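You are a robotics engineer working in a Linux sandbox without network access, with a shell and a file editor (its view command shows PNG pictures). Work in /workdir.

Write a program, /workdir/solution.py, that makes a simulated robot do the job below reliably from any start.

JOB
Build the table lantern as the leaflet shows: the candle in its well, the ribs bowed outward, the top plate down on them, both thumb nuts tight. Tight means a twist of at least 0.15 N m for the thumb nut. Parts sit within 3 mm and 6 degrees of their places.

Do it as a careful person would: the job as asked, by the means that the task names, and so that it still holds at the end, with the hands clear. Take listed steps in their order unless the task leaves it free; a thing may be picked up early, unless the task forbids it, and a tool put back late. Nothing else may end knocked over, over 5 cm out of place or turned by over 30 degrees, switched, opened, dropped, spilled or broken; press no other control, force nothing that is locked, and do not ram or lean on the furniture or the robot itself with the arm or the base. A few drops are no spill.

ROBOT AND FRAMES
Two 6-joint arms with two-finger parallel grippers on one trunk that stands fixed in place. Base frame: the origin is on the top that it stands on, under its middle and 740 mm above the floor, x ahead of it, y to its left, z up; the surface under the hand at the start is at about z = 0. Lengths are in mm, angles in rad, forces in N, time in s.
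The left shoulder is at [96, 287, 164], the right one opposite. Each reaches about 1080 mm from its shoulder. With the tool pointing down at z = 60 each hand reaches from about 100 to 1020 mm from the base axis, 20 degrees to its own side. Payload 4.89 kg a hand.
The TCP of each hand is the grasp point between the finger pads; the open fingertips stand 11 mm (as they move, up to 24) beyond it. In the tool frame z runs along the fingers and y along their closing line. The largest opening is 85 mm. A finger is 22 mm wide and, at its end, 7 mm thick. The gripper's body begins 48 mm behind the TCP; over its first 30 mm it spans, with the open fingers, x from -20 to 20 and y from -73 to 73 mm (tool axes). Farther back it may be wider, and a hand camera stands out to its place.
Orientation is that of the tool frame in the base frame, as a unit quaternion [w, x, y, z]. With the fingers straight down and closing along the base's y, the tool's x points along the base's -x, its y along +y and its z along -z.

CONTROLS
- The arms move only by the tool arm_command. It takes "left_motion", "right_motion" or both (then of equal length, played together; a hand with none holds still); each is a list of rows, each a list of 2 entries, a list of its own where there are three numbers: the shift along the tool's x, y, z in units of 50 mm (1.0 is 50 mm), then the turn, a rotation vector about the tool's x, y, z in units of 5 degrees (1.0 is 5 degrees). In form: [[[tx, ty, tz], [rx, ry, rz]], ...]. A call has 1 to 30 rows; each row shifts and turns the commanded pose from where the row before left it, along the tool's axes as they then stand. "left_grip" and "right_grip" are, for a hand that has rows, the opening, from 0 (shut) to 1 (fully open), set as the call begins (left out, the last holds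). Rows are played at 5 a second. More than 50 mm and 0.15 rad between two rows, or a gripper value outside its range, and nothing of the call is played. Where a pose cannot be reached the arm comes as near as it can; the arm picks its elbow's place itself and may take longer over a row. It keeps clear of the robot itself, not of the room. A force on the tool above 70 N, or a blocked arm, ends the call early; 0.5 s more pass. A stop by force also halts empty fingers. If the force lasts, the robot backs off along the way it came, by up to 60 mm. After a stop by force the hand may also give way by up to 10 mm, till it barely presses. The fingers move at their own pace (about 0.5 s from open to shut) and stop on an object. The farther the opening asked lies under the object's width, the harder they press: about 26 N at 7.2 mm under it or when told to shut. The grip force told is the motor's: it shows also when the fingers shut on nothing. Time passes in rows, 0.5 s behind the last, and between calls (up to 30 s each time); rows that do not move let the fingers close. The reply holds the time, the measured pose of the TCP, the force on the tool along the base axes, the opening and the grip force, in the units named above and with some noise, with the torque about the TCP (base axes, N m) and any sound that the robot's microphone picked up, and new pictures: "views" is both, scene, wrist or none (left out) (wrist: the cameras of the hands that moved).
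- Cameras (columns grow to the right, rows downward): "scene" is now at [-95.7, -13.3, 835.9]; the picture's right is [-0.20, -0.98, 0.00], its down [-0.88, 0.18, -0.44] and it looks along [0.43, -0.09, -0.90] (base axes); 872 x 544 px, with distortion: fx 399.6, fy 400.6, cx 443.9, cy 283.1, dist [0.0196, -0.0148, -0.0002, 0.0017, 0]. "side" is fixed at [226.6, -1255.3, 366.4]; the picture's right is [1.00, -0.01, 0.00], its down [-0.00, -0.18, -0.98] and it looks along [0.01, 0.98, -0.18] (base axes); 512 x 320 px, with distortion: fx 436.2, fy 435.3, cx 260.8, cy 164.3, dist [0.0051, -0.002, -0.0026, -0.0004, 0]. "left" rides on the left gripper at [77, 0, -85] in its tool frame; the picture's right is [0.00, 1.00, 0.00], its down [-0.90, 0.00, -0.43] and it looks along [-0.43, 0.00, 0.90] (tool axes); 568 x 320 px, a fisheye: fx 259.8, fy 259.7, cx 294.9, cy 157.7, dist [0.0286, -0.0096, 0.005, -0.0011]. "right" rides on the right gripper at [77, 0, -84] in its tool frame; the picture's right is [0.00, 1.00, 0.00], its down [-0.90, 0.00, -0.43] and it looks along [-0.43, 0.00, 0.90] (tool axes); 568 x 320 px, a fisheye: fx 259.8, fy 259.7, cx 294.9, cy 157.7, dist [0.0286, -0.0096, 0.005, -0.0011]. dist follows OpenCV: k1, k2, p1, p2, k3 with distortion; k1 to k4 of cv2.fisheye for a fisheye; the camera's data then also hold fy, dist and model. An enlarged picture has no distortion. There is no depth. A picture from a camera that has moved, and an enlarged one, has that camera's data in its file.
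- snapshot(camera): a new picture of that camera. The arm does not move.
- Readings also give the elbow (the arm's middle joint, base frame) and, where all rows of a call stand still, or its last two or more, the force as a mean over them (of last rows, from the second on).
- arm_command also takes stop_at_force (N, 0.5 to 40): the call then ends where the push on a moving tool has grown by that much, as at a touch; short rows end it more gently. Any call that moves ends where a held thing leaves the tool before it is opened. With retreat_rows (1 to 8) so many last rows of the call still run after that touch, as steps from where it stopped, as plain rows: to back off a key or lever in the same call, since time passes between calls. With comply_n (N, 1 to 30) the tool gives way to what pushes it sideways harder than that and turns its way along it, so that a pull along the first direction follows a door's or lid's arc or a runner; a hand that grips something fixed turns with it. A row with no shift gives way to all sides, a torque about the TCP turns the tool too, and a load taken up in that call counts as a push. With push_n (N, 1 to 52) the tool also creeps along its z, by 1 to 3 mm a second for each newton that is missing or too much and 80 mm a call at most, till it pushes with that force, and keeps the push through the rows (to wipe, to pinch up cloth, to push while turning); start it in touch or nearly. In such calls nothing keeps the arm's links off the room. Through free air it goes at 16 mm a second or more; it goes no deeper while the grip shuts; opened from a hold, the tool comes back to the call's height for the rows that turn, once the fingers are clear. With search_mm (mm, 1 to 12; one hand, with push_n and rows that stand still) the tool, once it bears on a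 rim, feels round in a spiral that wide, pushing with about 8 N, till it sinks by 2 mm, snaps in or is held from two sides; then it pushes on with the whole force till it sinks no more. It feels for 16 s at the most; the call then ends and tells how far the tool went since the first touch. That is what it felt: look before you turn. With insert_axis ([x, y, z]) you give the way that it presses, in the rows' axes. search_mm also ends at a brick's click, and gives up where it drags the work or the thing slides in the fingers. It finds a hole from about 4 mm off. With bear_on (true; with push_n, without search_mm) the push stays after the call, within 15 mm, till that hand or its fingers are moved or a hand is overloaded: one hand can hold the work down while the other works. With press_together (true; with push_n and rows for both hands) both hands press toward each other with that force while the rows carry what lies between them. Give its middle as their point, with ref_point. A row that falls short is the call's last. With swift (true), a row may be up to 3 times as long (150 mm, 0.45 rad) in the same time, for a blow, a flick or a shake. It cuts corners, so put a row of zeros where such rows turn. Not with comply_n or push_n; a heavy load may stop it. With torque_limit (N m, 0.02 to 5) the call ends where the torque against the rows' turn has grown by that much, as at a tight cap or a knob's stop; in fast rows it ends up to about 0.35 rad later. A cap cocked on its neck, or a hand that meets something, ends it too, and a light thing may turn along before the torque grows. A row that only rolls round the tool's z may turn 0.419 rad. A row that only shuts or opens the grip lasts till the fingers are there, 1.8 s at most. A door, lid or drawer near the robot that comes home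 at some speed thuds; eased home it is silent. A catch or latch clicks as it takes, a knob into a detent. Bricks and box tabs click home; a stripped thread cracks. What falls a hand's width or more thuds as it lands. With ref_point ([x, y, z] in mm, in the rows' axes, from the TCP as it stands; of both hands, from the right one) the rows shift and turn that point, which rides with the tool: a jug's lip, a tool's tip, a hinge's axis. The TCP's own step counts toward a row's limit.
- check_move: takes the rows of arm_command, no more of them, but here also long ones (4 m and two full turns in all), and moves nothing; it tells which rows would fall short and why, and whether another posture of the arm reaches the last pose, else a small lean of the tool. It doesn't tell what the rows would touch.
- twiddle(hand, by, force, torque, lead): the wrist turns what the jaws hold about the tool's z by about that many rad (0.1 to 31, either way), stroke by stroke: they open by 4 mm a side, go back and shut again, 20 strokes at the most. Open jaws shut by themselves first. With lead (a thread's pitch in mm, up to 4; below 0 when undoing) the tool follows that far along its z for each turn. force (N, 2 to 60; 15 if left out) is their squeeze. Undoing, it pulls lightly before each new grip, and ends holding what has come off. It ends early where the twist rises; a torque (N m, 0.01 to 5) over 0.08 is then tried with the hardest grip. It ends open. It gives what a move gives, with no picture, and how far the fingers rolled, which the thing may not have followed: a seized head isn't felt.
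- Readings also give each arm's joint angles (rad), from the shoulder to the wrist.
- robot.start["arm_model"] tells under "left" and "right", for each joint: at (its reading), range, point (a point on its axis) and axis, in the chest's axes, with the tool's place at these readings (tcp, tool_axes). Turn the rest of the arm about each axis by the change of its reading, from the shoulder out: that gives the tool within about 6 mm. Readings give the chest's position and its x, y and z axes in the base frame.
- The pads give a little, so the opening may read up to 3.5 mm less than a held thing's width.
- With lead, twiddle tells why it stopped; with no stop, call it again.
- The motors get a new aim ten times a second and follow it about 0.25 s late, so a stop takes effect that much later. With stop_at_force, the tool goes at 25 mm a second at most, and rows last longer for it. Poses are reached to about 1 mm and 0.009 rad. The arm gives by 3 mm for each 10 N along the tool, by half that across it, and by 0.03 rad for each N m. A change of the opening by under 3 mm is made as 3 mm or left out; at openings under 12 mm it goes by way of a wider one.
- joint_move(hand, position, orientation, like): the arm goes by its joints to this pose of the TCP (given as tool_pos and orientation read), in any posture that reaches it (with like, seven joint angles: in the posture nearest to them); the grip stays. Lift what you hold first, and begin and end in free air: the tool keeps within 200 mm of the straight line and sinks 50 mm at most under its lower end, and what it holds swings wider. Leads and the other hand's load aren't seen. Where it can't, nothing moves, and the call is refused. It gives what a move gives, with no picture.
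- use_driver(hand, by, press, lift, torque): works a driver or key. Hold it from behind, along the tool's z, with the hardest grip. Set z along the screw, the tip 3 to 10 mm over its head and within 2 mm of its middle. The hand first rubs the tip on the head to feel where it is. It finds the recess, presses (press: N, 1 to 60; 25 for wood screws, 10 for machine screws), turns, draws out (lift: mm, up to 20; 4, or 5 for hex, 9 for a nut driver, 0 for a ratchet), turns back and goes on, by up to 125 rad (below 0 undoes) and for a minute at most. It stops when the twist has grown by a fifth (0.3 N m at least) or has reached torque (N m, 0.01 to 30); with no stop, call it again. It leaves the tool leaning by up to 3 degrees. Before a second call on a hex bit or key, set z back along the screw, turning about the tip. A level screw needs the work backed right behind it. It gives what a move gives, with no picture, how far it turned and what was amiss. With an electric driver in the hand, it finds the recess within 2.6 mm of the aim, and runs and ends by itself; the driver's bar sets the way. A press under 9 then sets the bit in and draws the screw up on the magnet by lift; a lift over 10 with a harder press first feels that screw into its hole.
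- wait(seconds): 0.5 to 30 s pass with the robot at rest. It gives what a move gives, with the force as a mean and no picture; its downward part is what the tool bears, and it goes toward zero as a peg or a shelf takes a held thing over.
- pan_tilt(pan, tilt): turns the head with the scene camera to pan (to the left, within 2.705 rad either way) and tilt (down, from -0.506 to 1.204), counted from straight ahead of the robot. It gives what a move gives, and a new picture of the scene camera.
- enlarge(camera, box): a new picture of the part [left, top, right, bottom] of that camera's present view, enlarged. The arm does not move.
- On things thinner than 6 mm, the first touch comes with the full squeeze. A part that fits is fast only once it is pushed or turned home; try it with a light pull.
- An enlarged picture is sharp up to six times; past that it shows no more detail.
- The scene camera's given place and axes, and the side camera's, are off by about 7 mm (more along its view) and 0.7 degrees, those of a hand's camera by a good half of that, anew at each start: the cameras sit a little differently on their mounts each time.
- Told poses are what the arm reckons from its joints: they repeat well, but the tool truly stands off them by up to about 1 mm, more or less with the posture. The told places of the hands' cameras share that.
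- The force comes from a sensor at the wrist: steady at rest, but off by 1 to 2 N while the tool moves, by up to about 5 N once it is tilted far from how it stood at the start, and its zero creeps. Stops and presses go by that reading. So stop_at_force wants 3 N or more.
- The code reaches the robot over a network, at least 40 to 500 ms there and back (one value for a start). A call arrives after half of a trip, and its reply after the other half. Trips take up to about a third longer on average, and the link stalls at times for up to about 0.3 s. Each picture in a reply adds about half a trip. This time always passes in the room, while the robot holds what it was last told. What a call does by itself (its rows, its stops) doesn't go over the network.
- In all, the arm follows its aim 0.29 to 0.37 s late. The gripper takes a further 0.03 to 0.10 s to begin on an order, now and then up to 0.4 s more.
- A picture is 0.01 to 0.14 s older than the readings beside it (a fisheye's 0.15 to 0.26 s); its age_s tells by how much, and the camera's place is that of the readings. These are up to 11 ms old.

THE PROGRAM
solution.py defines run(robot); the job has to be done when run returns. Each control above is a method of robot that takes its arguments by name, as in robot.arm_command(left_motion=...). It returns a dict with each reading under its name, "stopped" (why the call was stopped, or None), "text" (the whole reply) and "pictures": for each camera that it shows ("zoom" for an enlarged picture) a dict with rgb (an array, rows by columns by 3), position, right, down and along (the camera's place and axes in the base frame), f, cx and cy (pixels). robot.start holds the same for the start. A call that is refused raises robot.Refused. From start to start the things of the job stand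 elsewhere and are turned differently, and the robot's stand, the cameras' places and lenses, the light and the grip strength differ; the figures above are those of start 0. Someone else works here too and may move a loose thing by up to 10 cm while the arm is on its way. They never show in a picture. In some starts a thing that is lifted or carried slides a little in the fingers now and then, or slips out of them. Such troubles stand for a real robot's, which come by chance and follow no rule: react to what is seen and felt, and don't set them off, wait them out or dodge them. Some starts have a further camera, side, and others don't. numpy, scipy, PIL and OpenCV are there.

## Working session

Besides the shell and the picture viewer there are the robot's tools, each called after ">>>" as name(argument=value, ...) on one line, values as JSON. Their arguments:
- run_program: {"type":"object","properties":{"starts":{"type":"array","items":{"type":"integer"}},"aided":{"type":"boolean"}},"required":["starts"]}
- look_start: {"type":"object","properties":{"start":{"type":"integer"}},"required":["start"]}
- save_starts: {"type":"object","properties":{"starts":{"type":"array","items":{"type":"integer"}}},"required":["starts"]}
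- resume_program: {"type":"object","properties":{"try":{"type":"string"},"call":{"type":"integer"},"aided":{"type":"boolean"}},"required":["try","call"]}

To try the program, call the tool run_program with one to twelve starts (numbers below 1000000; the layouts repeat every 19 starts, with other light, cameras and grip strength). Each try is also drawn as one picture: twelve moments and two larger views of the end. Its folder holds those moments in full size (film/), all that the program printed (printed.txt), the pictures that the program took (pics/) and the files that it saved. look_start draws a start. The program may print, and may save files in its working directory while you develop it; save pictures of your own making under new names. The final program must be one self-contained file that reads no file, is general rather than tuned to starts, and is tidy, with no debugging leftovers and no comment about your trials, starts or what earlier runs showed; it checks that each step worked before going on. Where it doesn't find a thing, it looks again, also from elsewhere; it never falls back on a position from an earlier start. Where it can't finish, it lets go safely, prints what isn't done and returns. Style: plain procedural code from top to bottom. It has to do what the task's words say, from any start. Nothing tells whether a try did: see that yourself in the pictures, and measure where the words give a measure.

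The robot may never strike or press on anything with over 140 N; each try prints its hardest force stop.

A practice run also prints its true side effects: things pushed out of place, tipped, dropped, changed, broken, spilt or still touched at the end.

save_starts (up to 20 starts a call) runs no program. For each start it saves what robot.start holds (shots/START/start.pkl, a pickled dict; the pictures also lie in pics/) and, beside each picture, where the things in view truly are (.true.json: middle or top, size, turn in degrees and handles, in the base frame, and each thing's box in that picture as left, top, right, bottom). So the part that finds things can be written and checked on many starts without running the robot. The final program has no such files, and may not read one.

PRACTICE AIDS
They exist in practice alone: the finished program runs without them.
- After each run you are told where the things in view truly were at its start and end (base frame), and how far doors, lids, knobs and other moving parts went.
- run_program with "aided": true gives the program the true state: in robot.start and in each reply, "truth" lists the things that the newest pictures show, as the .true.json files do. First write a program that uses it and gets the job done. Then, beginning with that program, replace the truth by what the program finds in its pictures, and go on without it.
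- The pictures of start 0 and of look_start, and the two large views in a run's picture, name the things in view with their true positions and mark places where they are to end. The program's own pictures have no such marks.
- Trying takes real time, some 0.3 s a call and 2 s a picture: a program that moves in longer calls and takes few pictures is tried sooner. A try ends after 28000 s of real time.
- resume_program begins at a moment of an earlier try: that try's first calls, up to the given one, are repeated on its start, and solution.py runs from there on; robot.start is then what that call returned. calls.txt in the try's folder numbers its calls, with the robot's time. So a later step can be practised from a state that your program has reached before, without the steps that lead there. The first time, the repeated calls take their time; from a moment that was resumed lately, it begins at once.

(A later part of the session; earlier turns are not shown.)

```bash
cd /workdir && cat src/p3_see.py
```

```text
# ---------------------------------------------------------------- pictures

def camera_pose(picture):
    pose = shift(*picture['position'])
    pose[:3, :3] = Rotation.from_matrix(np.c_[picture['right'], picture['down'], picture['along']]).as_matrix()
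    return pose


def present_view(hand):
    """The hand camera as it stands now, without a picture."""
    tool = tool_pose(hand)
    bodies = [arm_balls(side, joints_now(side)) for side in HANDS]
    bodies = np.vstack(bodies + [room['fixed']['mast']])
    bodies = bodies[np.linalg.norm(bodies[:, :3] - (tool @ arms[hand]['mount'])[:3, 3], axis=1) > bodies[:, 3] + 150]
    return dict(arms[hand]['lens'], hand=hand, tool=tool, width=arms[hand]['width'], bodies=bodies)


def as_view(picture, hand):
    """A hand camera's picture. Its axes tell the tool's orientation more finely than the readings do."""
    view = dict(present_view(hand), model=None, fy=picture['f'])
    view.update(picture)
    view['tool'][:3, :3] = camera_pose(picture)[:3, :3] @ arms[hand]['told mount'][:3, :3].T
    return view


def snapshot(robot, hand):
    return as_view(robot.snapshot(camera=hand)['pictures'][hand], hand)


def close_up(robot, hand, points):
    """An enlarged picture of these points, or None if they are out of sight."""
    view = present_view(hand)
    pixels = project(view, points)
    pixels = pixels[in_picture(view, pixels)]
    if len(pixels) < len(points) / 4:
        return None
    middle = (pixels.min(0) + pixels.max(0)) / 2
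    half = max(np.ptp(pixels, axis=0).max() / 2 + 14, 40)
    box = np.clip([middle - half, middle + half], 0, view['rgb'].shape[1::-1]).astype(int)
    return as_view(robot.enlarge(camera=hand, box=box.ravel().tolist())['pictures']['zoom'], hand)


def eye_of(view):
    return view['tool'] @ arms[view['hand']]['mount']


def project(view, points, eye=None):
    """Pixel positions of points; far outside the picture for those behind the camera."""
    local = apply(inverse(eye_of(view) if eye is None else eye), points)
    flat = local[..., :2] / np.maximum(local[..., 2:], 1e-3)
    if view.get('model') == 'fisheye':
        radius = np.linalg.norm(flat, axis=-1, keepdims=True) + 1e-9
        angle = np.arctan(radius)
        flat = flat / radius * angle * np.polyval([*view['dist'][::-1], 1], angle**2)
        flat[angle[..., 0] > 1.03] = 1e3
    return flat * [view['f'], view.get('fy', view['f'])] + [view['cx'], view['cy']]


def in_picture(view, pixels, margin=2):
    return ((pixels > margin) & (pixels < np.array(view['rgb'].shape[1::-1]) - 1 - margin)).all(-1)


def hidden(view, points, balls, margin, own_boxes=14):
    """Which points lie behind the balls, or behind the first so many of the hand's own boxes."""
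    eye = eye_of(view)[:3, 3]
    length = np.linalg.norm(points - eye, axis=1)
    along = unit(points - eye) @ (balls[:, :3] - eye).T
    miss = ((balls[:, :3] - eye)**2).sum(1) - along**2
    covered = ((miss < (balls[:, 3] + margin)**2) & (along > 0) & (along < length[:, None] - balls[:, 3])).any(1)
    local = inverse(view['tool'])
    origin = apply(local, eye)
    way = apply(local, points) - origin + 1e-9
    boxes = hand_boxes(view['width'])[:own_boxes] + [[-margin] * 3, [margin] * 3]
    crossings = (boxes[:, :, None] - origin) / way
    enter, leave = crossings.min(1).max(2), crossings.max(1).min(2)
    return covered | ((enter < leave) & (enter < 1) & (leave > 0)).any(0)


def sample(image, pixels):
    pixels = np.clip(pixels, -10, 3000).astype(np.float32)
    return cv2.remap(image, pixels[..., 0], pixels[..., 1], cv2.INTER_LINEAR, borderMode=cv2.BORDER_REPLICATE)


def table_colour(view):
    """The colour that the bare table has in this picture: of the large surfaces it is the least warm."""
    grid = ground((40, 560, -560, 560), 10, 0).reshape(-1, 3)
    pixels = project(view, grid)
    colours = sample(view['rgb'], pixels[None])[0].astype(np.float32)
    colours = colours[in_picture(view, pixels) & (colours.min(1) > 60) & (np.ptp(colours, axis=1) < 0.3 * colours.max(1))]
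    if len(colours) < 20:
        return np.full(3, 140, np.float32)
    order = np.argsort(colours[:, 0] / colours[:, 2])
    return np.median(colours[order[len(order) // 8:len(order) * 5 // 8]], axis=0)


def ramp(values, low, high):
    return np.clip((values - low) / (high - low), 0, 1)


def colour_class(view, name):
    """How well each pixel fits the colour of this name, from 0 to 1."""
    if 'tones' not in view:
        rgb = cv2.GaussianBlur(view['rgb'].astype(np.float32), (0, 0), 0.6) / table_colour(view)
        red, green, blue = rgb.transpose(2, 0, 1)
        view['tones'] = (rgb.max(2), (red - blue) / (red + blue + 0.05), (green - red) / (green + red + 0.05))
    light, warm, teal = view['tones']
    return {
        'table': lambda: cv2.erode(ramp(abs(warm), 0.07, 0.04) * ramp(light, 0.3, 0.4) * ramp(light, 1.35, 1.2)
                                   * ramp(cv2.morphologyEx(light, cv2.MORPH_GRADIENT, np.ones((3, 3))), 0.14, 0.08), np.ones((5, 5))),
        'wood': lambda: ramp(warm, 0.12, 0.2) * ramp(light, 0.6, 0.85),
        'brass': lambda: np.maximum(ramp(warm, 0.3, 0.45) * ramp(light, 0.2, 0.35),   # or its glare, when seen square on
                                    ramp(np.maximum(light, view['rgb'][..., 1] / 150), 1.5, 1.65) * ramp(teal, -0.05, -0.03)),
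        'wax': lambda: ramp(warm, 0.05, 0.09) * ramp(warm, 0.32, 0.24) * ramp(light, 0.6, 0.9),
        'teal': lambda: ramp(teal, 0.08, 0.2),
        'rib': lambda: np.maximum(ramp(teal, 0.08, 0.2), ramp(light, 0.55, 0.38)),
    }[name]()


def in_sight(view, points):
    return in_picture(view, project(view, points)) & ~hidden(view, points, view['bodies'], 2)


def share_of(views, name, points):
    """How much of a colour the views show at these points; 1 if none of them is in sight."""
    values = np.concatenate([sample(colour_class(view, name), project(view, points[None]))[0, in_sight(view, points)] for view in views])
    return values.mean() if len(values) else 1.0


def ground(area, cell, z):
    """A level grid over area = (x low, x high, y low, y high); rows run along x."""
    x, y = np.meshgrid(np.arange(area[0], area[1], cell), np.arange(area[2], area[3], cell), indexing='ij')
    return np.dstack([x, y, np.full(x.shape, z)]).astype(float)


def clear_of(view, balls):
    """A picture that is 0 where the balls show, and 1 elsewhere."""
    mask = np.ones(view['rgb'].shape[:2], np.float32)
    radii = 1.1 * view['f'] * balls[:, 3] / np.linalg.norm(balls[:, :3] - eye_of(view)[:3, 3], axis=1)
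    for (column, row), radius in zip(project(view, balls[:, :3]).clip(-9999, 9999), radii):
        cv2.circle(mask, (round(column), round(row)), round(radius + 1), 0, -1)
    return mask


def from_above(views, name, area, cell, levels, balls=NO_BALLS):
    """Each view's colour class laid on the levels, and the weight that it deserves there: none on leaflets and balls."""
    balls = np.vstack([balls] + [sheet + [0, 0, 0, 8] for key, sheet in room['fixed'].items() if key.startswith('leaflet')])
    index = ((ground(area, cell, 0)[..., 1::-1] - [area[2], area[0]]) / 12).astype(np.float32)
    for view in views:
        image, layers = np.dstack([colour_class(view, name), clear_of(view, balls)]), []
        for z in levels:
            coarse = ground(np.add(area, [0, 12, 0, 12]), 12, z)
            pixels = project(view, coarse)
            shown = in_picture(view, pixels)
            shown[shown] = ~hidden(view, coarse[shown], view['bodies'], 3)
            steep = np.maximum(unit(eye_of(view)[:3, 3] - coarse)[..., 2], 0)
            fine = sample(np.dstack([pixels, shown, steep**3]).astype(np.float32), index)
            layers.append(sample(image, fine[..., :2]))
            layers[-1][..., 1] *= (fine[..., 2] > 0.9) * fine[..., 3]
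        yield np.moveaxis(layers, -1, 0)


def consensus(views, name, area, cell, levels, balls=NO_BALLS, doubt=0.0):
    """From -1 (all views say no) over 0 (unseen) to 1 (all views say yes). The doubt counts as a view that says no."""
    votes, total = -doubt, doubt + 0.01
    for values, weights in from_above(views, name, area, cell, levels, balls):
        votes, total = votes + (2 * values - 1) * weights, total + weights
    return votes / total


# ---------------------------------------------------------------- measuring a part by its edges

def nudge(six):
    return shift(*six[:3]) @ turn(*six[3:])


def find_edges(view, eye, edges, pose, balls, reach):
    """Searches across the edges that should show. Returns their points (in the part's frame), the pixels where
    they were found, the direction across each, pixels per mm there, and whether the find is a clear one."""
    towards = unit(apply(inverse(pose), eye[:3, 3]) - edges[:, :3])
    edges = edges[((edges[:, 6:9] * towards).sum(1) > 0.03) & ((edges[:, 9:12] * towards).sum(1) <= 0.03)]
    points = apply(pose, edges[:, :3])
    shown = in_picture(view, project(view, points, eye), 4) & ~hidden(view, points, balls, 0.7, own_boxes=8)
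    edges, points = edges[shown], points[shown]
    if len(edges) == 0:
        return None
    pixels = project(view, points, eye)
    along = unit(project(view, points + 0.1 * edges[:, 3:6] @ pose[:3, :3].T, eye) - pixels)
    outward = along[:, ::-1] * [-1, 1]
    scale = view['f'] / np.linalg.norm(points - eye[:3, 3], axis=1)
    span = max(2.5, reach * np.median(scale))
    steps = np.arange(-span - 0.5, span + 1, 0.5)
    line = pixels[:, None] + steps[:, None] * outward[:, None]
    image = cv2.GaussianBlur(view['rgb'].astype(np.float32), (0, 0), 0.7 + 0.15 * np.median(scale))
    fall = -2 * np.gradient(np.mean([sample(image, line + k * along[:, None]) for k in (-2, 0, 2)], axis=0), axis=1)
    colour = edges[:, None, 12:]
    strength = np.where(colour.any(2), (fall * colour).sum(2), 0.6 * np.linalg.norm(fall, axis=2))
    peaks = (strength[:, 1:-1] >= strength[:, :-2]) & (strength[:, 1:-1] > strength[:, 2:])
    best = (peaks * np.sqrt(strength[:, 1:-1].clip(0)) * np.exp(-0.5 * (steps[1:-1] / span)**2)).argmax(1)
    before, at, after = (strength[np.arange(len(edges)), best + k] for k in range(3))
    offset = steps[best + 1] + 0.25 * np.clip((after - before) / (2 * at - before - after + 1e-6), -1, 1)
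    clear = peaks[np.arange(len(edges)), best] & (at > 1.5)
    return edges[:, :3], pixels + offset[:, None] * outward, outward, scale, clear


def fit_edges(views, kind, guess, slack, reach, balls=NO_BALLS, pivot=np.eye(4), mount_slack=None):
    """The pose near the guess at which the part's edges lie on those in the pictures, the share of its edges that do,
    and how far the camera's mount is off. The slacks say how far each may shift and turn, the part about the pivot."""
    slack = np.r_[slack, np.zeros(6) if mount_slack is None else mount_slack]
    free = np.flatnonzero(slack)
    change = np.zeros(12)

    def moved(change):
        return guess @ pivot @ nudge(change[:6]) @ inverse(pivot)

    def misses(change):
        pose, mount = moved(change), nudge(change[6:])
        return np.concatenate([((project(view, apply(pose, points), eye_of(view) @ mount) - pixels) * outward).sum(1) / scale
                               for view, (points, pixels, outward, scale, _) in finds])

    for window in (reach, reach, reach * 0.6, reach * 0.35, 0.9, 0.6):
        own = placed(moved(change), BALLS.get(kind, balls[:0])) - [0, 0, 0, 1.2]
        finds = [(view, find_edges(view, eye_of(view) @ nudge(change[6:]), EDGES[kind], moved(change), np.vstack([balls, own]), window))
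                 for view in views]
        finds = [(view, found) for view, found in finds if found is not None]
        if not finds:
            return guess, 0.0, np.eye(4)
        clear = np.concatenate([found[4] for _, found in finds])
        miss = misses(change)
        slopes = np.array([(misses(change + 1e-3 * slack[k] * np.eye(12)[k]) - miss) * 1e3 for k in free]).T
        step = np.zeros(len(free))
        for tolerance in window * np.array([1, 0.6, 0.4, 0.3, 0.2, 0.2]):
            weights = clear / (1 + ((miss + slopes @ step) / tolerance)**2)**2 / (0.3 + 0.2 * window)**2
            weighted = slopes.T * weights
            step = -np.linalg.solve(weighted @ slopes + np.eye(len(free)), weighted @ miss + change[free] / slack[free])
        change[free] += step * slack[free]
    scales = np.concatenate([found[3] for _, found in finds])
    share = (clear & (abs(misses(change)) < np.maximum(0.3, 0.6 / scales))).sum() / max(len(clear), 40)
    return moved(change), share, nudge(change[6:])


# ---------------------------------------------------------------- finding parts on the table

TABLE = (-40, 800, -660, 800)


def patch(inside, size, cell=2.0):
    """The points of a square of this half size for which inside(x, y) holds."""
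    points = ground((-size, size + 1, -size, size + 1), cell, 0).reshape(-1, 3)
    return points[inside(points[:, 0], points[:, 1])]


def hexagon_radius(x, y):
    return np.max([abs(x * np.cos(a) + y * np.sin(a)) for a in np.radians([30, 90, 150])], axis=0) / np.cos(np.pi / 6)


def ring(low, high, radius=np.hypot):
    return patch(lambda x, y: (radius(x, y) >= low) & (radius(x, y) <= high), high)


def rib_slice(z, low, high):
    (hollow, _, _), (bowed, _, _) = rib_line(np.array([-1, 1]), np.array([z, z]))
    return patch(lambda x, y: (np.maximum(abs(y), 2 + np.maximum(hollow - x, x - bowed)) >= low)
                 & (np.maximum(abs(y), 2 + np.maximum(hollow - x, x - bowed)) <= high), 50, 1.0)


# Per kind: the turns to try, and terms of colour class, level, points and weight.
PATTERNS = {
    'base': (np.radians(np.arange(0, 60, 5)), [('wood', 18, ring(60, 80, hexagon_radius), 0.4), ('wood', 18, ring(0, 40), 0.2),
                                               ('wood', 18, ring(84, 96, hexagon_radius), -0.4)]),
    'top': (np.radians(np.arange(0, 60, 5)), [('wood', 6, ring(56, 74, hexagon_radius), 0.4), ('wood', 6, ring(0, 18), -0.2),
                                              ('wood', 6, ring(78, 90, hexagon_radius), -0.4)]),
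    'nut': ([0], [('brass', 12, ring(4, 11), 0.5), ('brass', 12, ring(19, 26), -0.3), ('brass', 12, ring(15, 19), -0.2)]),
    'candle': ([0], [('wax', 47, ring(8, 18), 0.4), ('wax', 47, ring(24, 40), -0.45), ('wood', 55, ring(0, 3), 0.15)]),
    'rib': (np.radians(np.arange(0, 360, 10)),
            [term for z in (60, 90, 116) for term in (('rib', z, rib_slice(z, 0, 2), 0.13), ('rib', z, rib_slice(z, 8, 16), -0.13),
                                                       ('teal', z, rib_slice(z, 0, 2), 0.05))]),
}


def best_matches(maps, terms, yaws, area, cell, count, spacing):
    """The best places and turns for a pattern, as (score, pose), at least spacing apart."""
    scores = []
    for yaw in yaws:
        score = 0
        for name, z, points, weight in terms:
            cells = np.round(apply(turn(z=yaw), points)[:, :2] / cell).astype(int)
            size = abs(cells).max()
            kernel = np.zeros((2 * size + 1, 2 * size + 1), np.float32)
            np.add.at(kernel, tuple((cells + size).T), weight / len(cells))
            score = score + cv2.filter2D(maps[name, z], -1, kernel, borderType=cv2.BORDER_CONSTANT)
        scores.append(score)
    best, turns = np.max(scores, axis=0), np.argmax(scores, axis=0)
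    grid = ground(area, cell, 0)
    matches = []
    for _ in range(count):
        where = np.unravel_index(best.argmax(), best.shape)
        matches.append((best[where], shift(*grid[where]) @ turn(z=yaws[turns[where]])))
        best[np.linalg.norm(grid - grid[where], axis=2) < spacing] = -1
    return matches


def table_round(point=(0, 0), reach=2000):
    """The area of the table within this reach of a point."""
    return (max(point[0] - reach, TABLE[0]), min(point[0] + reach, room['walls'][0]),
            max(point[1] - reach, TABLE[2]), min(point[1] + reach, room['walls'][1]))


def spot(views, kind, count, height):
    """Where parts of this kind most likely stand, at this height: (score, pose), the best first."""
    yaws, terms = PATTERNS[kind]
    maps = {(name, z): consensus(views, name, table_round(), 2.5, [height + z])[0] for name, z, _, _ in terms}
    matches = best_matches(maps, terms, yaws, table_round(), 2.5, count, 80 if kind in ('base', 'top') else 28)
    return [(score, above(pose, height)) for score, pose in matches]


def map_room(views):
    """Takes the walls to stand where the bare table ends, and finds the leaflets that lean in front of them."""
    room['fixed'] = {key: balls for key, balls in room['fixed'].items() if not key.startswith('leaflet')}
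    maps, weights = np.hstack(list(from_above(views, 'table', TABLE, 4, [0])))
    bare = (maps * (weights > 0.05)).max(0).astype(np.float32)
    grid = ground(TABLE, 4, 0)
    for axis in (0, 1):
        beyond = np.moveaxis(grid, axis, 0)[:, 0, axis] > room['walls'][axis]
        room['walls'][axis] += 4 * np.cumprod((bare > 0.5).sum(1 - axis)[beyond] > 35).sum()
    terms = [('table', 0, patch(lambda x, y: (x > 0) & (x < 90) & (abs(y) < 214), 214, 4), -0.5),
             ('table', 0, patch(lambda x, y: (x < 0) & (x > -25) & (abs(y) < 214), 214, 4), 0.35),
             ('table', 0, patch(lambda x, y: (x > 0) & (x < 30) & (abs(y) > 214), 240, 4), 0.15)]
    seen = (weights.max(0) > 0.05) & (grid[..., :2] < room['walls'] - 10).all(2)
    matches = best_matches({('table', 0): (2 * bare - 1) * seen}, terms, np.radians(np.arange(-30, 31, 2)), TABLE, 4, 7, 300)
    sheet = np.vstack([beads([18, y, 8], [160, y, 256], 14, 20) for y in np.linspace(-202, 202, 22)])
    sides = [beads([x, y, 8], [160, y, 256], 14, 20) for y in (-202, 202) for x in (80, 140, 200)]
    for index, (score, pose) in enumerate(matches):
        at_wall = pose[0, 3] > max(room['walls'][0] - 360, matches[0][1][0, 3] - 100)
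        if at_wall and score > (0.38 if share_of(views, 'table', apply(pose, sheet[:, :3])) < 0.17 else 0.65):
            room['fixed'][f'leaflet {index}'] = placed(pose, np.vstack([sheet, *sides]))
    return matches


# ---------------------------------------------------------------- finding a part however it lies

def rib_points(across, aside):
    return np.vstack([rib_line(side * across, np.linspace(3 + 4 * side, RIB_HEIGHT - 4 + 3 * side, 14).clip(2)) + [0, side * aside, 0] for side in (-1, 1)])


# Per kind: terms of colour class, points of the part that have it (or points round it that do not), and weight.
TRAITS = {
    'rib': [('rib', rib_points(0.8, 0), 0.65), ('teal', rib_points(0.8, 0), 0.3), ('wood', rectangle(9, 2, 3 - TENON), 0.05),
            ('rib', rib_points(1.35, 0), -0.2), ('rib', rib_points(0, 8), -0.2)],
    'candle': [('wax', np.vstack([polygon(17, 10, z) for z in (2, 24, 46)]), 0.8), ('wood', polygon(1, 3, 58), 0.2),
               ('wax', np.vstack([polygon(25, 10, z) for z in (10, 40)]), -0.4)],
    'nut': [('brass', np.vstack([polygon(11.5, 8, 7), polygon(11.5, 8, 14), polygon(6, 4, 1)]), 1.0), ('brass', polygon(17, 12, 10), -0.5)],
    'top': [('wood', rim(polygon(72, 6, 3), 0, 20)[:, :3], 0.85), ('rib', beads([0, -26, 44], [0, 26, 44], 0, 9)[:, :3], 0.15),
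            ('wood', rim(polygon(82, 6, 3), 0, 20)[:, :3], -0.4)],
}


def sift(views, name, area, cell, height):
    """Climbs from many random poses to those at which a part best matches the colours in the pictures, lies low
    and keeps out of other things. Returns the scores and the poses, the best first."""
    kind, levels = things[name]['kind'], np.arange(0, height, 2 * cell)
    grid = np.array([ground(area, cell, z) for z in levels])
    balls = np.vstack([screens(name)] + [rack for key, rack in room['fixed'].items() if key.startswith('rack')])
    distance, nearest = cKDTree(balls[:, :3]).query(grid, distance_upper_bound=10)
    taken = distance < np.append(balls[:, 3], 0)[nearest]
    fields = {colour: np.where(taken, -1, consensus(views, colour, area, cell, levels, screens(name, 'base', 'top'), 0.35))
              for colour in {colour for colour, _, _ in TRAITS[kind]}}
    body, count = placed(shift(*-MIDDLE[kind]), BALLS[kind][::3]), 2400

    def rate(places, turns):
        """Lifts the poses out of the table, and scores them."""
        lowest = (places[:, 2:] + turns[:, 2] @ body[:, :3].T - body[:, 3]).min(1)
        places[:, 2] -= np.minimum(lowest, 0)
        scores = -np.maximum(lowest, 0)**0.5 / 60
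        for colour, points, weight in TRAITS[kind]:
            cells = ((points - MIDDLE[kind]) @ turns.transpose(0, 2, 1) + places[:, None] - grid[0, 0, 0]) / [cell, cell, 2 * cell]
            scores += weight * ndimage.map_coordinates(fields[colour], cells.T[[2, 0, 1]], order=1, cval=-1).mean(0)
        return scores

    odds = np.exp(sum(8 * max(weight, 0) * fields[colour] for colour, _, weight in TRAITS[kind]) - grid[..., 2] / 80).ravel()
    places = grid.reshape(-1, 3)[dice.choice(len(odds), count, p=odds / odds.sum())]
    turns = Rotation.from_quat(dice.normal(size=(count, 4))).as_matrix()
    for _ in range(7):
        scores = rate(places, turns)
        for step in np.geomspace(1, 0.02, 40):
            steps = step * dice.random((count, 1)) * dice.normal(size=(count, 6))
            tried = places + steps[:, :3] * SIZE[kind] / 2, turns @ Rotation.from_rotvec(steps[:, 3:]).as_matrix()
            new = rate(*tried)
            better = new > scores
            places[better], turns[better], scores[better] = tried[0][better], tried[1][better], new[better]
        order = np.argsort(-scores)
        scores, places, turns = scores[order], places[order], turns[order]
        # The worse half starts again from the best poses, spun about their axis and perhaps turned end for end.
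        half, parents = count // 2, dice.choice(distinct(places, SIZE[kind] / 8, 20), count // 2)
        spins = Rotation.from_euler('ZX', np.c_[dice.uniform(0, 7, half), np.pi * dice.integers(2, size=half)])
        places[half:], turns[half:] = places[parents], turns[parents] @ spins.as_matrix()
    poses = np.tile(np.eye(4), (half, 1, 1))
    poses[:, :3, :3], poses[:, :3, 3] = turns[:half], places[:half] - turns[:half] @ MIDDLE[kind]
    return scores[:half], poses


def distinct(features, spacing, count):
    """Indices of the first so many rows that lie at least spacing apart."""
    chosen, left = [], np.arange(len(features))
    while len(chosen) < count and len(left):
        chosen.append(left[0])
        left = left[np.linalg.norm(features[left] - features[left[0]], axis=1) > spacing]
    return chosen
```

```bash
cd /workdir && cat src/p4_look.py
```

```text
# ---------------------------------------------------------------- looking round

LIKELY = {'base': 1.0, 'top': 1.3, 'rib': 1.0, 'candle': 1.4, 'nut': 1.4}   # a find's pattern score plus twice its edge share
SURE = {'base': 0.45, 'top': 0.45, 'rib': 0.4, 'candle': 0.4, 'nut': 0.5}   # the share of edges that confirms it from close by
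LOOKOUTS = [(300, 300), (300, -300), (130, 230), (480, 330), (300, 480), (170, 0), (450, -330), (420, 0), (150, -250)]


def get_ready(robot):
    """Learns the arms and cameras from the first readings, and lifts both hands."""
    note(robot.start)
    for hand in HANDS:
        picture = robot.start['pictures'][hand]
        mount = inverse(tool_pose(hand)) @ camera_pose(picture)
        arms[hand] = arm_shape(robot.start, hand)
        arms[hand].update({'aim': tool_pose(hand), 'width': 85.0, 'load': None, 'mishaps': 0, 'lens': picture,
                           'mount': mount, 'told mount': mount})
    balls = np.vstack([arm_balls(hand, joints_now(hand)) for hand in HANDS])
    room['walls'] = np.maximum((balls[:, :2] + balls[:, 3:]).max(0) - 10, [570, 530])
    room['floor'] = 200.0
    room['fixed'] = {'mast': np.vstack([beads([-10, 0, 0], [-10, 0, 50], 72, 30), beads([-20, 0, 70], [-110, 0, 840], 45, 30)])}
    for hand in HANDS:
        aim = arms[hand]['aim']
        slide(robot, hand, shift(z=max(380 - aim[2, 3], 0)) @ aim, **{hand + '_grip': 1.0})


def viewpoint(point, height, yaw):
    """The tool's pose, fingers down at this height, from which its camera sees the point well clear of the fingers."""
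    ahead = 0.38 * (height + 85 - point[2]) - 77
    return shift(point[0], point[1], height) @ turn(z=yaw) @ shift(-ahead) @ DOWN


def look_over(robot, point, height, yaws=ALL_ROUND):
    """Takes a hand, an empty one if it can, to where it sees the point from above. Returns that hand, or None."""
    poses = np.array([viewpoint(point, height + more, yaw) for more in (0, 70) for yaw in yaws])
    options = []
    for hand in HANDS:
        spare = rooms_at(hand, poses, arms[hand]['width'], load=load_balls(hand))
        merits = np.minimum(spare, 30) / 10 - effort(hand, poses) - poses[:, 2, 3] / 30 - 20 * bool(arms[hand]['load'])
        options += [(merits[index], hand, poses[index]) for index in np.flatnonzero(spare > 5)]
    for _, hand, pose in sorted(options, key=lambda option: -option[0])[:5]:
        routes = plan(hand, pose)
        if routes:
            drive(robot, routes)
            return hand
    return None


def first_looks(robot):
    """Pictures ahead and back from where the hands stand, to find the walls and the leaflets."""
    views = [snapshot(robot, hand) for hand in HANDS]
    map_room(views)
    for hand in HANDS:
        for roll in (2.7, -2.7, 2.0, -2.0, 1.4, -1.4):
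            routes = plan(hand, posture(hand, [*joints_now(hand)[:5], roll])[0][0], alone=True)
            if routes:
                drive(robot, routes)
                views.append(snapshot(robot, hand))
                break
    map_room(views)
    return views


def confirm(views, kind, pose):
    """Fits a standing part to the pictures that show it best. Returns its pose and the share of edges that fit."""
    points = apply(pose, BALLS[kind][::3, :3])
    ways = np.array([eye_of(view)[:3, 3] - pose[:3, 3] for view in views])
    glare = (kind == 'nut') & (unit(ways)[:, 2] > 0.95)
    merits = np.array([in_sight(view, points).mean() for view in views]) / np.linalg.norm(ways, axis=1) / (1 + 3 * glare)
    best = [views[index] for index in np.argsort(-merits)[:4] if merits[index] > 0]
    pivot, fits = shift(12 * (kind == 'rib')), []
    for yaw in (0, 0.25, -0.25) if kind == 'rib' else (0,):
        guess = pose @ pivot @ turn(z=yaw) @ inverse(pivot)
        fits.append(fit_edges(best, kind, guess, [4, 4, 0, 0, 0, 0.15 * (kind != 'candle')], 4, pivot=pivot)[:2])
        if fits[-1][1] > 0.5:
            break
    pose, share = max(fits, key=lambda fit: fit[1])
    return (with_handle(views, pose) if kind == 'top' else pose), share


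def search(robot, kind, count, views, height=0.0):
    """Poses of so many parts of this kind that stand at this height, from these pictures and as many more, from elsewhere,
    as it takes. The more of the table has been seen, the less clearly the best finds have to show."""
    for looks, lookout in enumerate([*LOOKOUTS, None]):
        finds = [(score, *confirm(views, kind, pose)) for score, pose in spot(views, kind, 2 * count + 1, height)]
        merits = np.array([score + 2 * share for score, _, share in finds])
        best = np.argsort(-merits)[:count]
        if merits[best[-1]] > LIKELY[kind] * (1 - looks / 70):
            return [finds[index][1] for index in best]
        hand = lookout and look_over(robot, (*lookout, 0), 330)
        if hand:
            views.append(snapshot(robot, hand))
    raise Trouble(f'cannot find every {kind}')


def points_of(kind, pose):
    return apply(pose, EDGES[kind][:, :3])


def calibrate(robot, hand, views):
    """Finds how the camera truly sits on the hand, and the base's pose, from looks at it from several sides."""
    base = things['base']['pose']
    first = 1 if joints_now(hand)[5] < 0 else -1
    spots = [shift(base[0, 3] + x, base[1, 3] + y, z) @ DOWN
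             for z in (260, 310, 360) for x, y in ((0, 0), (60, 0), (0, -60), (0, 60), (100, -80), (100, 80))]
    close = {0: [], 90: []}
    for roll, aside in ((-2.4, 0), (-0.8, 0), (0.8, 0), (2.4, 0), (2.4, 90)):
        poses = [posture(hand, [*joints[:5], first * roll])[0][0] @ shift(y=way * aside)
                 for joints in joints_for(hand, spots) for way in (-1, 1)]
        pose = next((pose for pose in poses if rooms_at(hand, pose, 85)[0] > 5), None)
        if pose is not None:
            go(robot, hand, pose)
            close[aside] += filter(None, [close_up(robot, hand, points_of('base', base))])
            views.append(snapshot(robot, hand))
    if len(close[0]) < 3:
        raise Trouble(f'the {hand} hand cannot look at the base')
    mount, both = arms[hand]['mount'], close[0] + close[90]
    # The look from aside tells how the camera is turned about the tool's axis; the rest is truer without it.
    for chosen, reach, yaw_slack in ((both, 10, 0.2), (both, 2, 0.2), (close[0], 1.5, 0), (close[0], 1, 0)):
        base, share, error = fit_edges(chosen, 'base', base, [20, 20, 0.3, 0.01, 0.01, yaw_slack], reach,
                                       mount_slack=[4, 4, 4, 0.01, 0.01, 0.01])
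        base = above(level(base), -base[2, 3])
        arms[hand]['mount'] = arms[hand]['mount'] @ error
    if share < 0.6:
        arms[hand]['mount'] = mount
        raise Trouble(f'the base does not show clearly to the {hand} hand')
    things['base']['pose'] = with_rods(both, base)


def with_rods(views, base):
    """The base's pose, turned so that its x axis runs through the rods."""
    poses = [base @ turn(z=k * np.pi / 3) for k in range(3)]
    return max(poses, key=lambda pose: fit_edges(views, 'rods', pose, [0.1, 0.1, 0, 0.001, 0.001, 0], 0.6)[1])


def with_handle(views, top):
    """The top plate's pose, turned so that its y axis runs along the handle."""
    handle = beads([0, -26, 42], [0, 26, 42], 0, 3)[:, :3]
    return max((top @ turn(z=k * np.pi / 3) for k in range(3)), key=lambda pose: share_of(views, 'rib', apply(pose, handle)))


def survey(robot, whim):
    """Finds the room's bounds and every part, and calibrates both hand cameras."""
    things.clear()
    views = first_looks(robot)
    if whim:
        views += look_round(robot, dice.uniform([200, -200, 0], [400, 300, 0]), 330)
    things['base'] = dict(kind='base', pose=search(robot, 'base', 1, views)[0], seat=np.eye(4))
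    for hand in HANDS[::-1]:
        calibrate(robot, hand, views)
    map_room(views)
    for kind in ('top', 'rib', 'candle', 'nut'):
        for index, pose in enumerate(search(robot, kind, PARTS[kind], views, BASE_TOP * (kind == 'rib'))):
            things[f'{kind} {index + 1}' if PARTS[kind] > 1 else kind] = dict(kind=kind, pose=pose)
            if kind == 'rib':
                room['fixed'][f'rack {index + 1}'] = placed(pose, BALLS['rack'])
    room['floor'] = 0.0
    return True


# ---------------------------------------------------------------- looking closely

def screens(*names):
    """The parts, other than these, that may be in the way of a look."""
    return np.vstack([placed(thing['pose'], SCREENS[thing['kind']]) for name, thing in things.items() if name not in names])


def measure(robot, hand, name, slack, reach, pivot=np.eye(4)):
    """Fits a part to a close-up of where it should be. Returns its pose and whether it is surely there."""
    kind, guess = things[name]['kind'], things[name]['pose']
    view = close_up(robot, hand, points_of(kind, guess))
    if view is None:
        return guess, False
    guesses = [guess @ turn(z=k * np.pi / 18) for k in range(3 if kind == 'nut' else 1)]
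    pose, share, _ = max((fit_edges([view], kind, pose, slack, reach, screens(name), pivot) for pose in guesses), key=lambda fit: fit[1])
    if share < 0.65:
        again = fit_edges([view], kind, pose, slack, 2 * reach, screens(name), pivot)
        pose, share = again[:2] if again[1] > share + 0.1 else (pose, share)
    return nearest_turn(pose, kind, guess), share > SURE[kind]


def examine(robot, hand, name):
    """Brings the pose of a part up to date, and makes sure that it is still where it was."""
    thing = things[name]
    kind, before = thing['kind'], thing['pose']
    pivot = inverse(before) @ shift(*apply(before, MIDDLE[kind] * [1, 1, 0]))
    spin = 0 if kind == 'candle' and standing(before) else 0.1
    pose, sure = measure(robot, hand, name, [5, 5, 0.5, 0.003, 0.003, spin], 4, pivot)
    thing['lost'] = not sure
    if sure:
        thing['pose'] = level(pose) if before[2, 2] > 0.9999 else pose
    distance, angle = apart(thing['pose'], before)
    if 'seat' in thing:
        carry_along(name)
    if not sure or distance > 8 or angle > 0.3:
        raise Trouble(f'the {name} is not where it was')


def carry_along(name):
    """Puts all parts of the lantern where they are by the pose of this one."""
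    base = things[name]['pose'] @ inverse(things[name]['seat'])
    for thing in things.values():
        if 'seat' in thing:
            thing['pose'] = base @ thing['seat']


def examine_lantern(robot, hand):
    examine(robot, hand, 'top' if 'seat' in things['top'] else 'base')


def holds(hand):
    arm = arms[hand]
    return abs(readings[hand + '_width'] - grip_width(things[arm['load']]['kind'], inverse(arm['hold']))) < 4


def check_load(robot, hand):
    """Makes sure that the hand still holds its part, and measures how the part sits in the fingers,
    in which it may have slid. Returns the tool's pose as the picture tells it."""
    arm = arms[hand]
    name = arm['load']
    kind = things[name]['kind']
    if not holds(hand):
        raise Trouble(f'the {name} is not in the fingers')
    guess = tool_pose(hand) @ arm['hold']
    view = close_up(robot, hand, np.vstack([points_of(kind, guess), points_of(kind, above(guess, -15))]))
    guess = view['tool'] @ arm['hold']
    pivot = inverse(arm['hold']) @ shift(z=8)

    def fit(pose, slack, reach):
        return fit_edges([view], kind, pose, slack, reach, screens(name), pivot)[:2]

    pose, share = fit(guess, [0.4, 0.4, 0.6, 0.01, 0.006, 0.01], 1.5)
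    if share < 0.85:
        loose = [2, 0.5, 2, 0.01, 0.03, 0.01]
        slid = max((fit(above(guess, -drop), loose, 2) for drop in np.arange(-30, 46, 3)), key=lambda found: found[1])
        for _ in range(3):
            slid = fit(slid[0], loose, 2)
        if slid[1] > share + 0.05:
            pose, share = slid
    if share < SURE[kind]:
        raise Trouble(f'cannot see how the {name} sits in the fingers')
    arm['hold'] = inverse(view['tool']) @ pose
    things[name]['pose'] = pose
    return view['tool']


# ---------------------------------------------------------------- finding a part again

def look_round(robot, point, height, size=None):
    """Pictures of a point from three sides; close-ups, if the size of the thing there is given."""
    views = []
    for yaws in np.split(np.roll(ALL_ROUND, dice.integers(12)), 3):
        hand = look_over(robot, point, height, yaws[:3])
        if hand:
            views.append(close_up(robot, hand, point + polygon(size, 8)) if size else snapshot(robot, hand))
    return list(filter(None, views))


def make_out(views, name, rough):
    """The pose of a part that lies anyhow near this rough one, from close-ups, and the share of its edges that fit."""
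    kind = things[name]['kind']
    point, pivot, reach = apply(rough, MIDDLE[kind]), shift(*MIDDLE[kind]), SIZE[kind] + 25
    _, poses = sift(views, name, table_round(point, reach), reach / 50, point[2] + reach)
    features = np.c_[(poses @ pivot)[:, :3, 3], 12 * poses[:, :3, 2], 12 * poses[:, :3, 0] * (kind in ('rib', 'top'))]
    guesses = [rough, *poses[distinct(features, 6, 6)]]
    if kind == 'rib':
        guesses += [guess @ shift(z=RIB_HEIGHT) @ turn(x=np.pi) for guess in guesses[:3]]
    elif kind == 'nut':
        guesses += [shift(*features[0, :3]) @ turn(x=flip) @ inverse(pivot) for flip in (0, np.pi)]
    fits = []
    for pose in guesses:
        for reach in (4, 2):
            pose, share, _ = fit_edges(views, kind, pose, [3, 3, 3, 0.1, 0.1, 0.1], reach, screens(name), pivot)
        foot = fit_edges(views, 'foot', pose, [0.1, 0.1, 0.1, 0, 0, 0], 0.7, screens(name))[1] if kind == 'rib' else 0
        fits.append((share + foot / 4, share, pose))
    _, share, pose = max(fits, key=lambda fit: fit[0])
    return at_rest(kind, pose), share


def at_rest(kind, pose):
    """A measured pose, put right where the part is nearly upright or nearly on the table."""
    tilt, middle = np.cross(pose[:3, 2], UP) * np.sign(pose[2, 2]), apply(pose, MIDDLE[kind])
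    if np.linalg.norm(tilt) < (0.25 if kind == 'nut' else 0.05):
        pose = shift(*middle) @ turn(*tilt) @ shift(*-middle) @ pose
    elif kind == 'candle':
        pose = pose @ turn(z=np.arctan2(pose[2, 1], pose[2, 0]))
    lowest = (placed(pose, BALLS[kind]) @ [0, 0, 1, -1]).min()
    return above(pose, -lowest) if lowest < 2 else pose


def find_part(robot, name):
    """The pose of a part that has been dropped or moved. Looks round where it was, and then farther afield."""
    kind, last = things[name]['kind'], things[name]['pose'][:3, 3] * [1, 1, 0]
    views, tried = look_round(robot, last, 300), []
    lookouts = sorted(LOOKOUTS, key=lambda lookout: np.hypot(*(lookout - last[:2])))
    for reach, more in ((280, []), (400, lookouts[:3]), (2000, lookouts[3:])):
        views += [snapshot(robot, hand) for hand in (look_over(robot, (*lookout, 0), 330) for lookout in more) if hand]
        scores, poses = sift(views, name, table_round(last, reach), 3 if reach < 500 else 4, 190)
        points = (poses @ shift(*MIDDLE[kind]))[scores > max(scores[0] - 0.3, -0.1), :3, 3]
        for index in distinct(points, SIZE[kind] + 15, 3):
            if all(np.linalg.norm(points[index] - other) > 15 for other in tried):
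                tried.append(points[index])
                close = look_round(robot, points[index], 220 + points[index, 2] / 2, SIZE[kind] + 12)
                pose, share = make_out(close, name, poses[index]) if len(close) > 1 else (None, 0)
                if share > SURE[kind]:
                    return pose
    raise Trouble(f'cannot find the {name}')


def find_again(robot, name):
    """Finds a part that is not where it was; an installed one stands for the whole lantern."""
    thing = things[name]
    kind, last = thing['kind'], thing['pose']
    if 'seat' in thing:
        pose = search(robot, kind, 1, look_round(robot, last[:3, 3], 330), last[2, 3])[0]
        if kind == 'base':
            pose = with_rods(look_round(robot, above(pose, 80)[:3, 3], 280, 90), pose)
        thing['pose'] = nearest_turn(pose, kind, last)
        carry_along(name)
    else:
        thing['pose'] = find_part(robot, name)
    thing['lost'] = False
```

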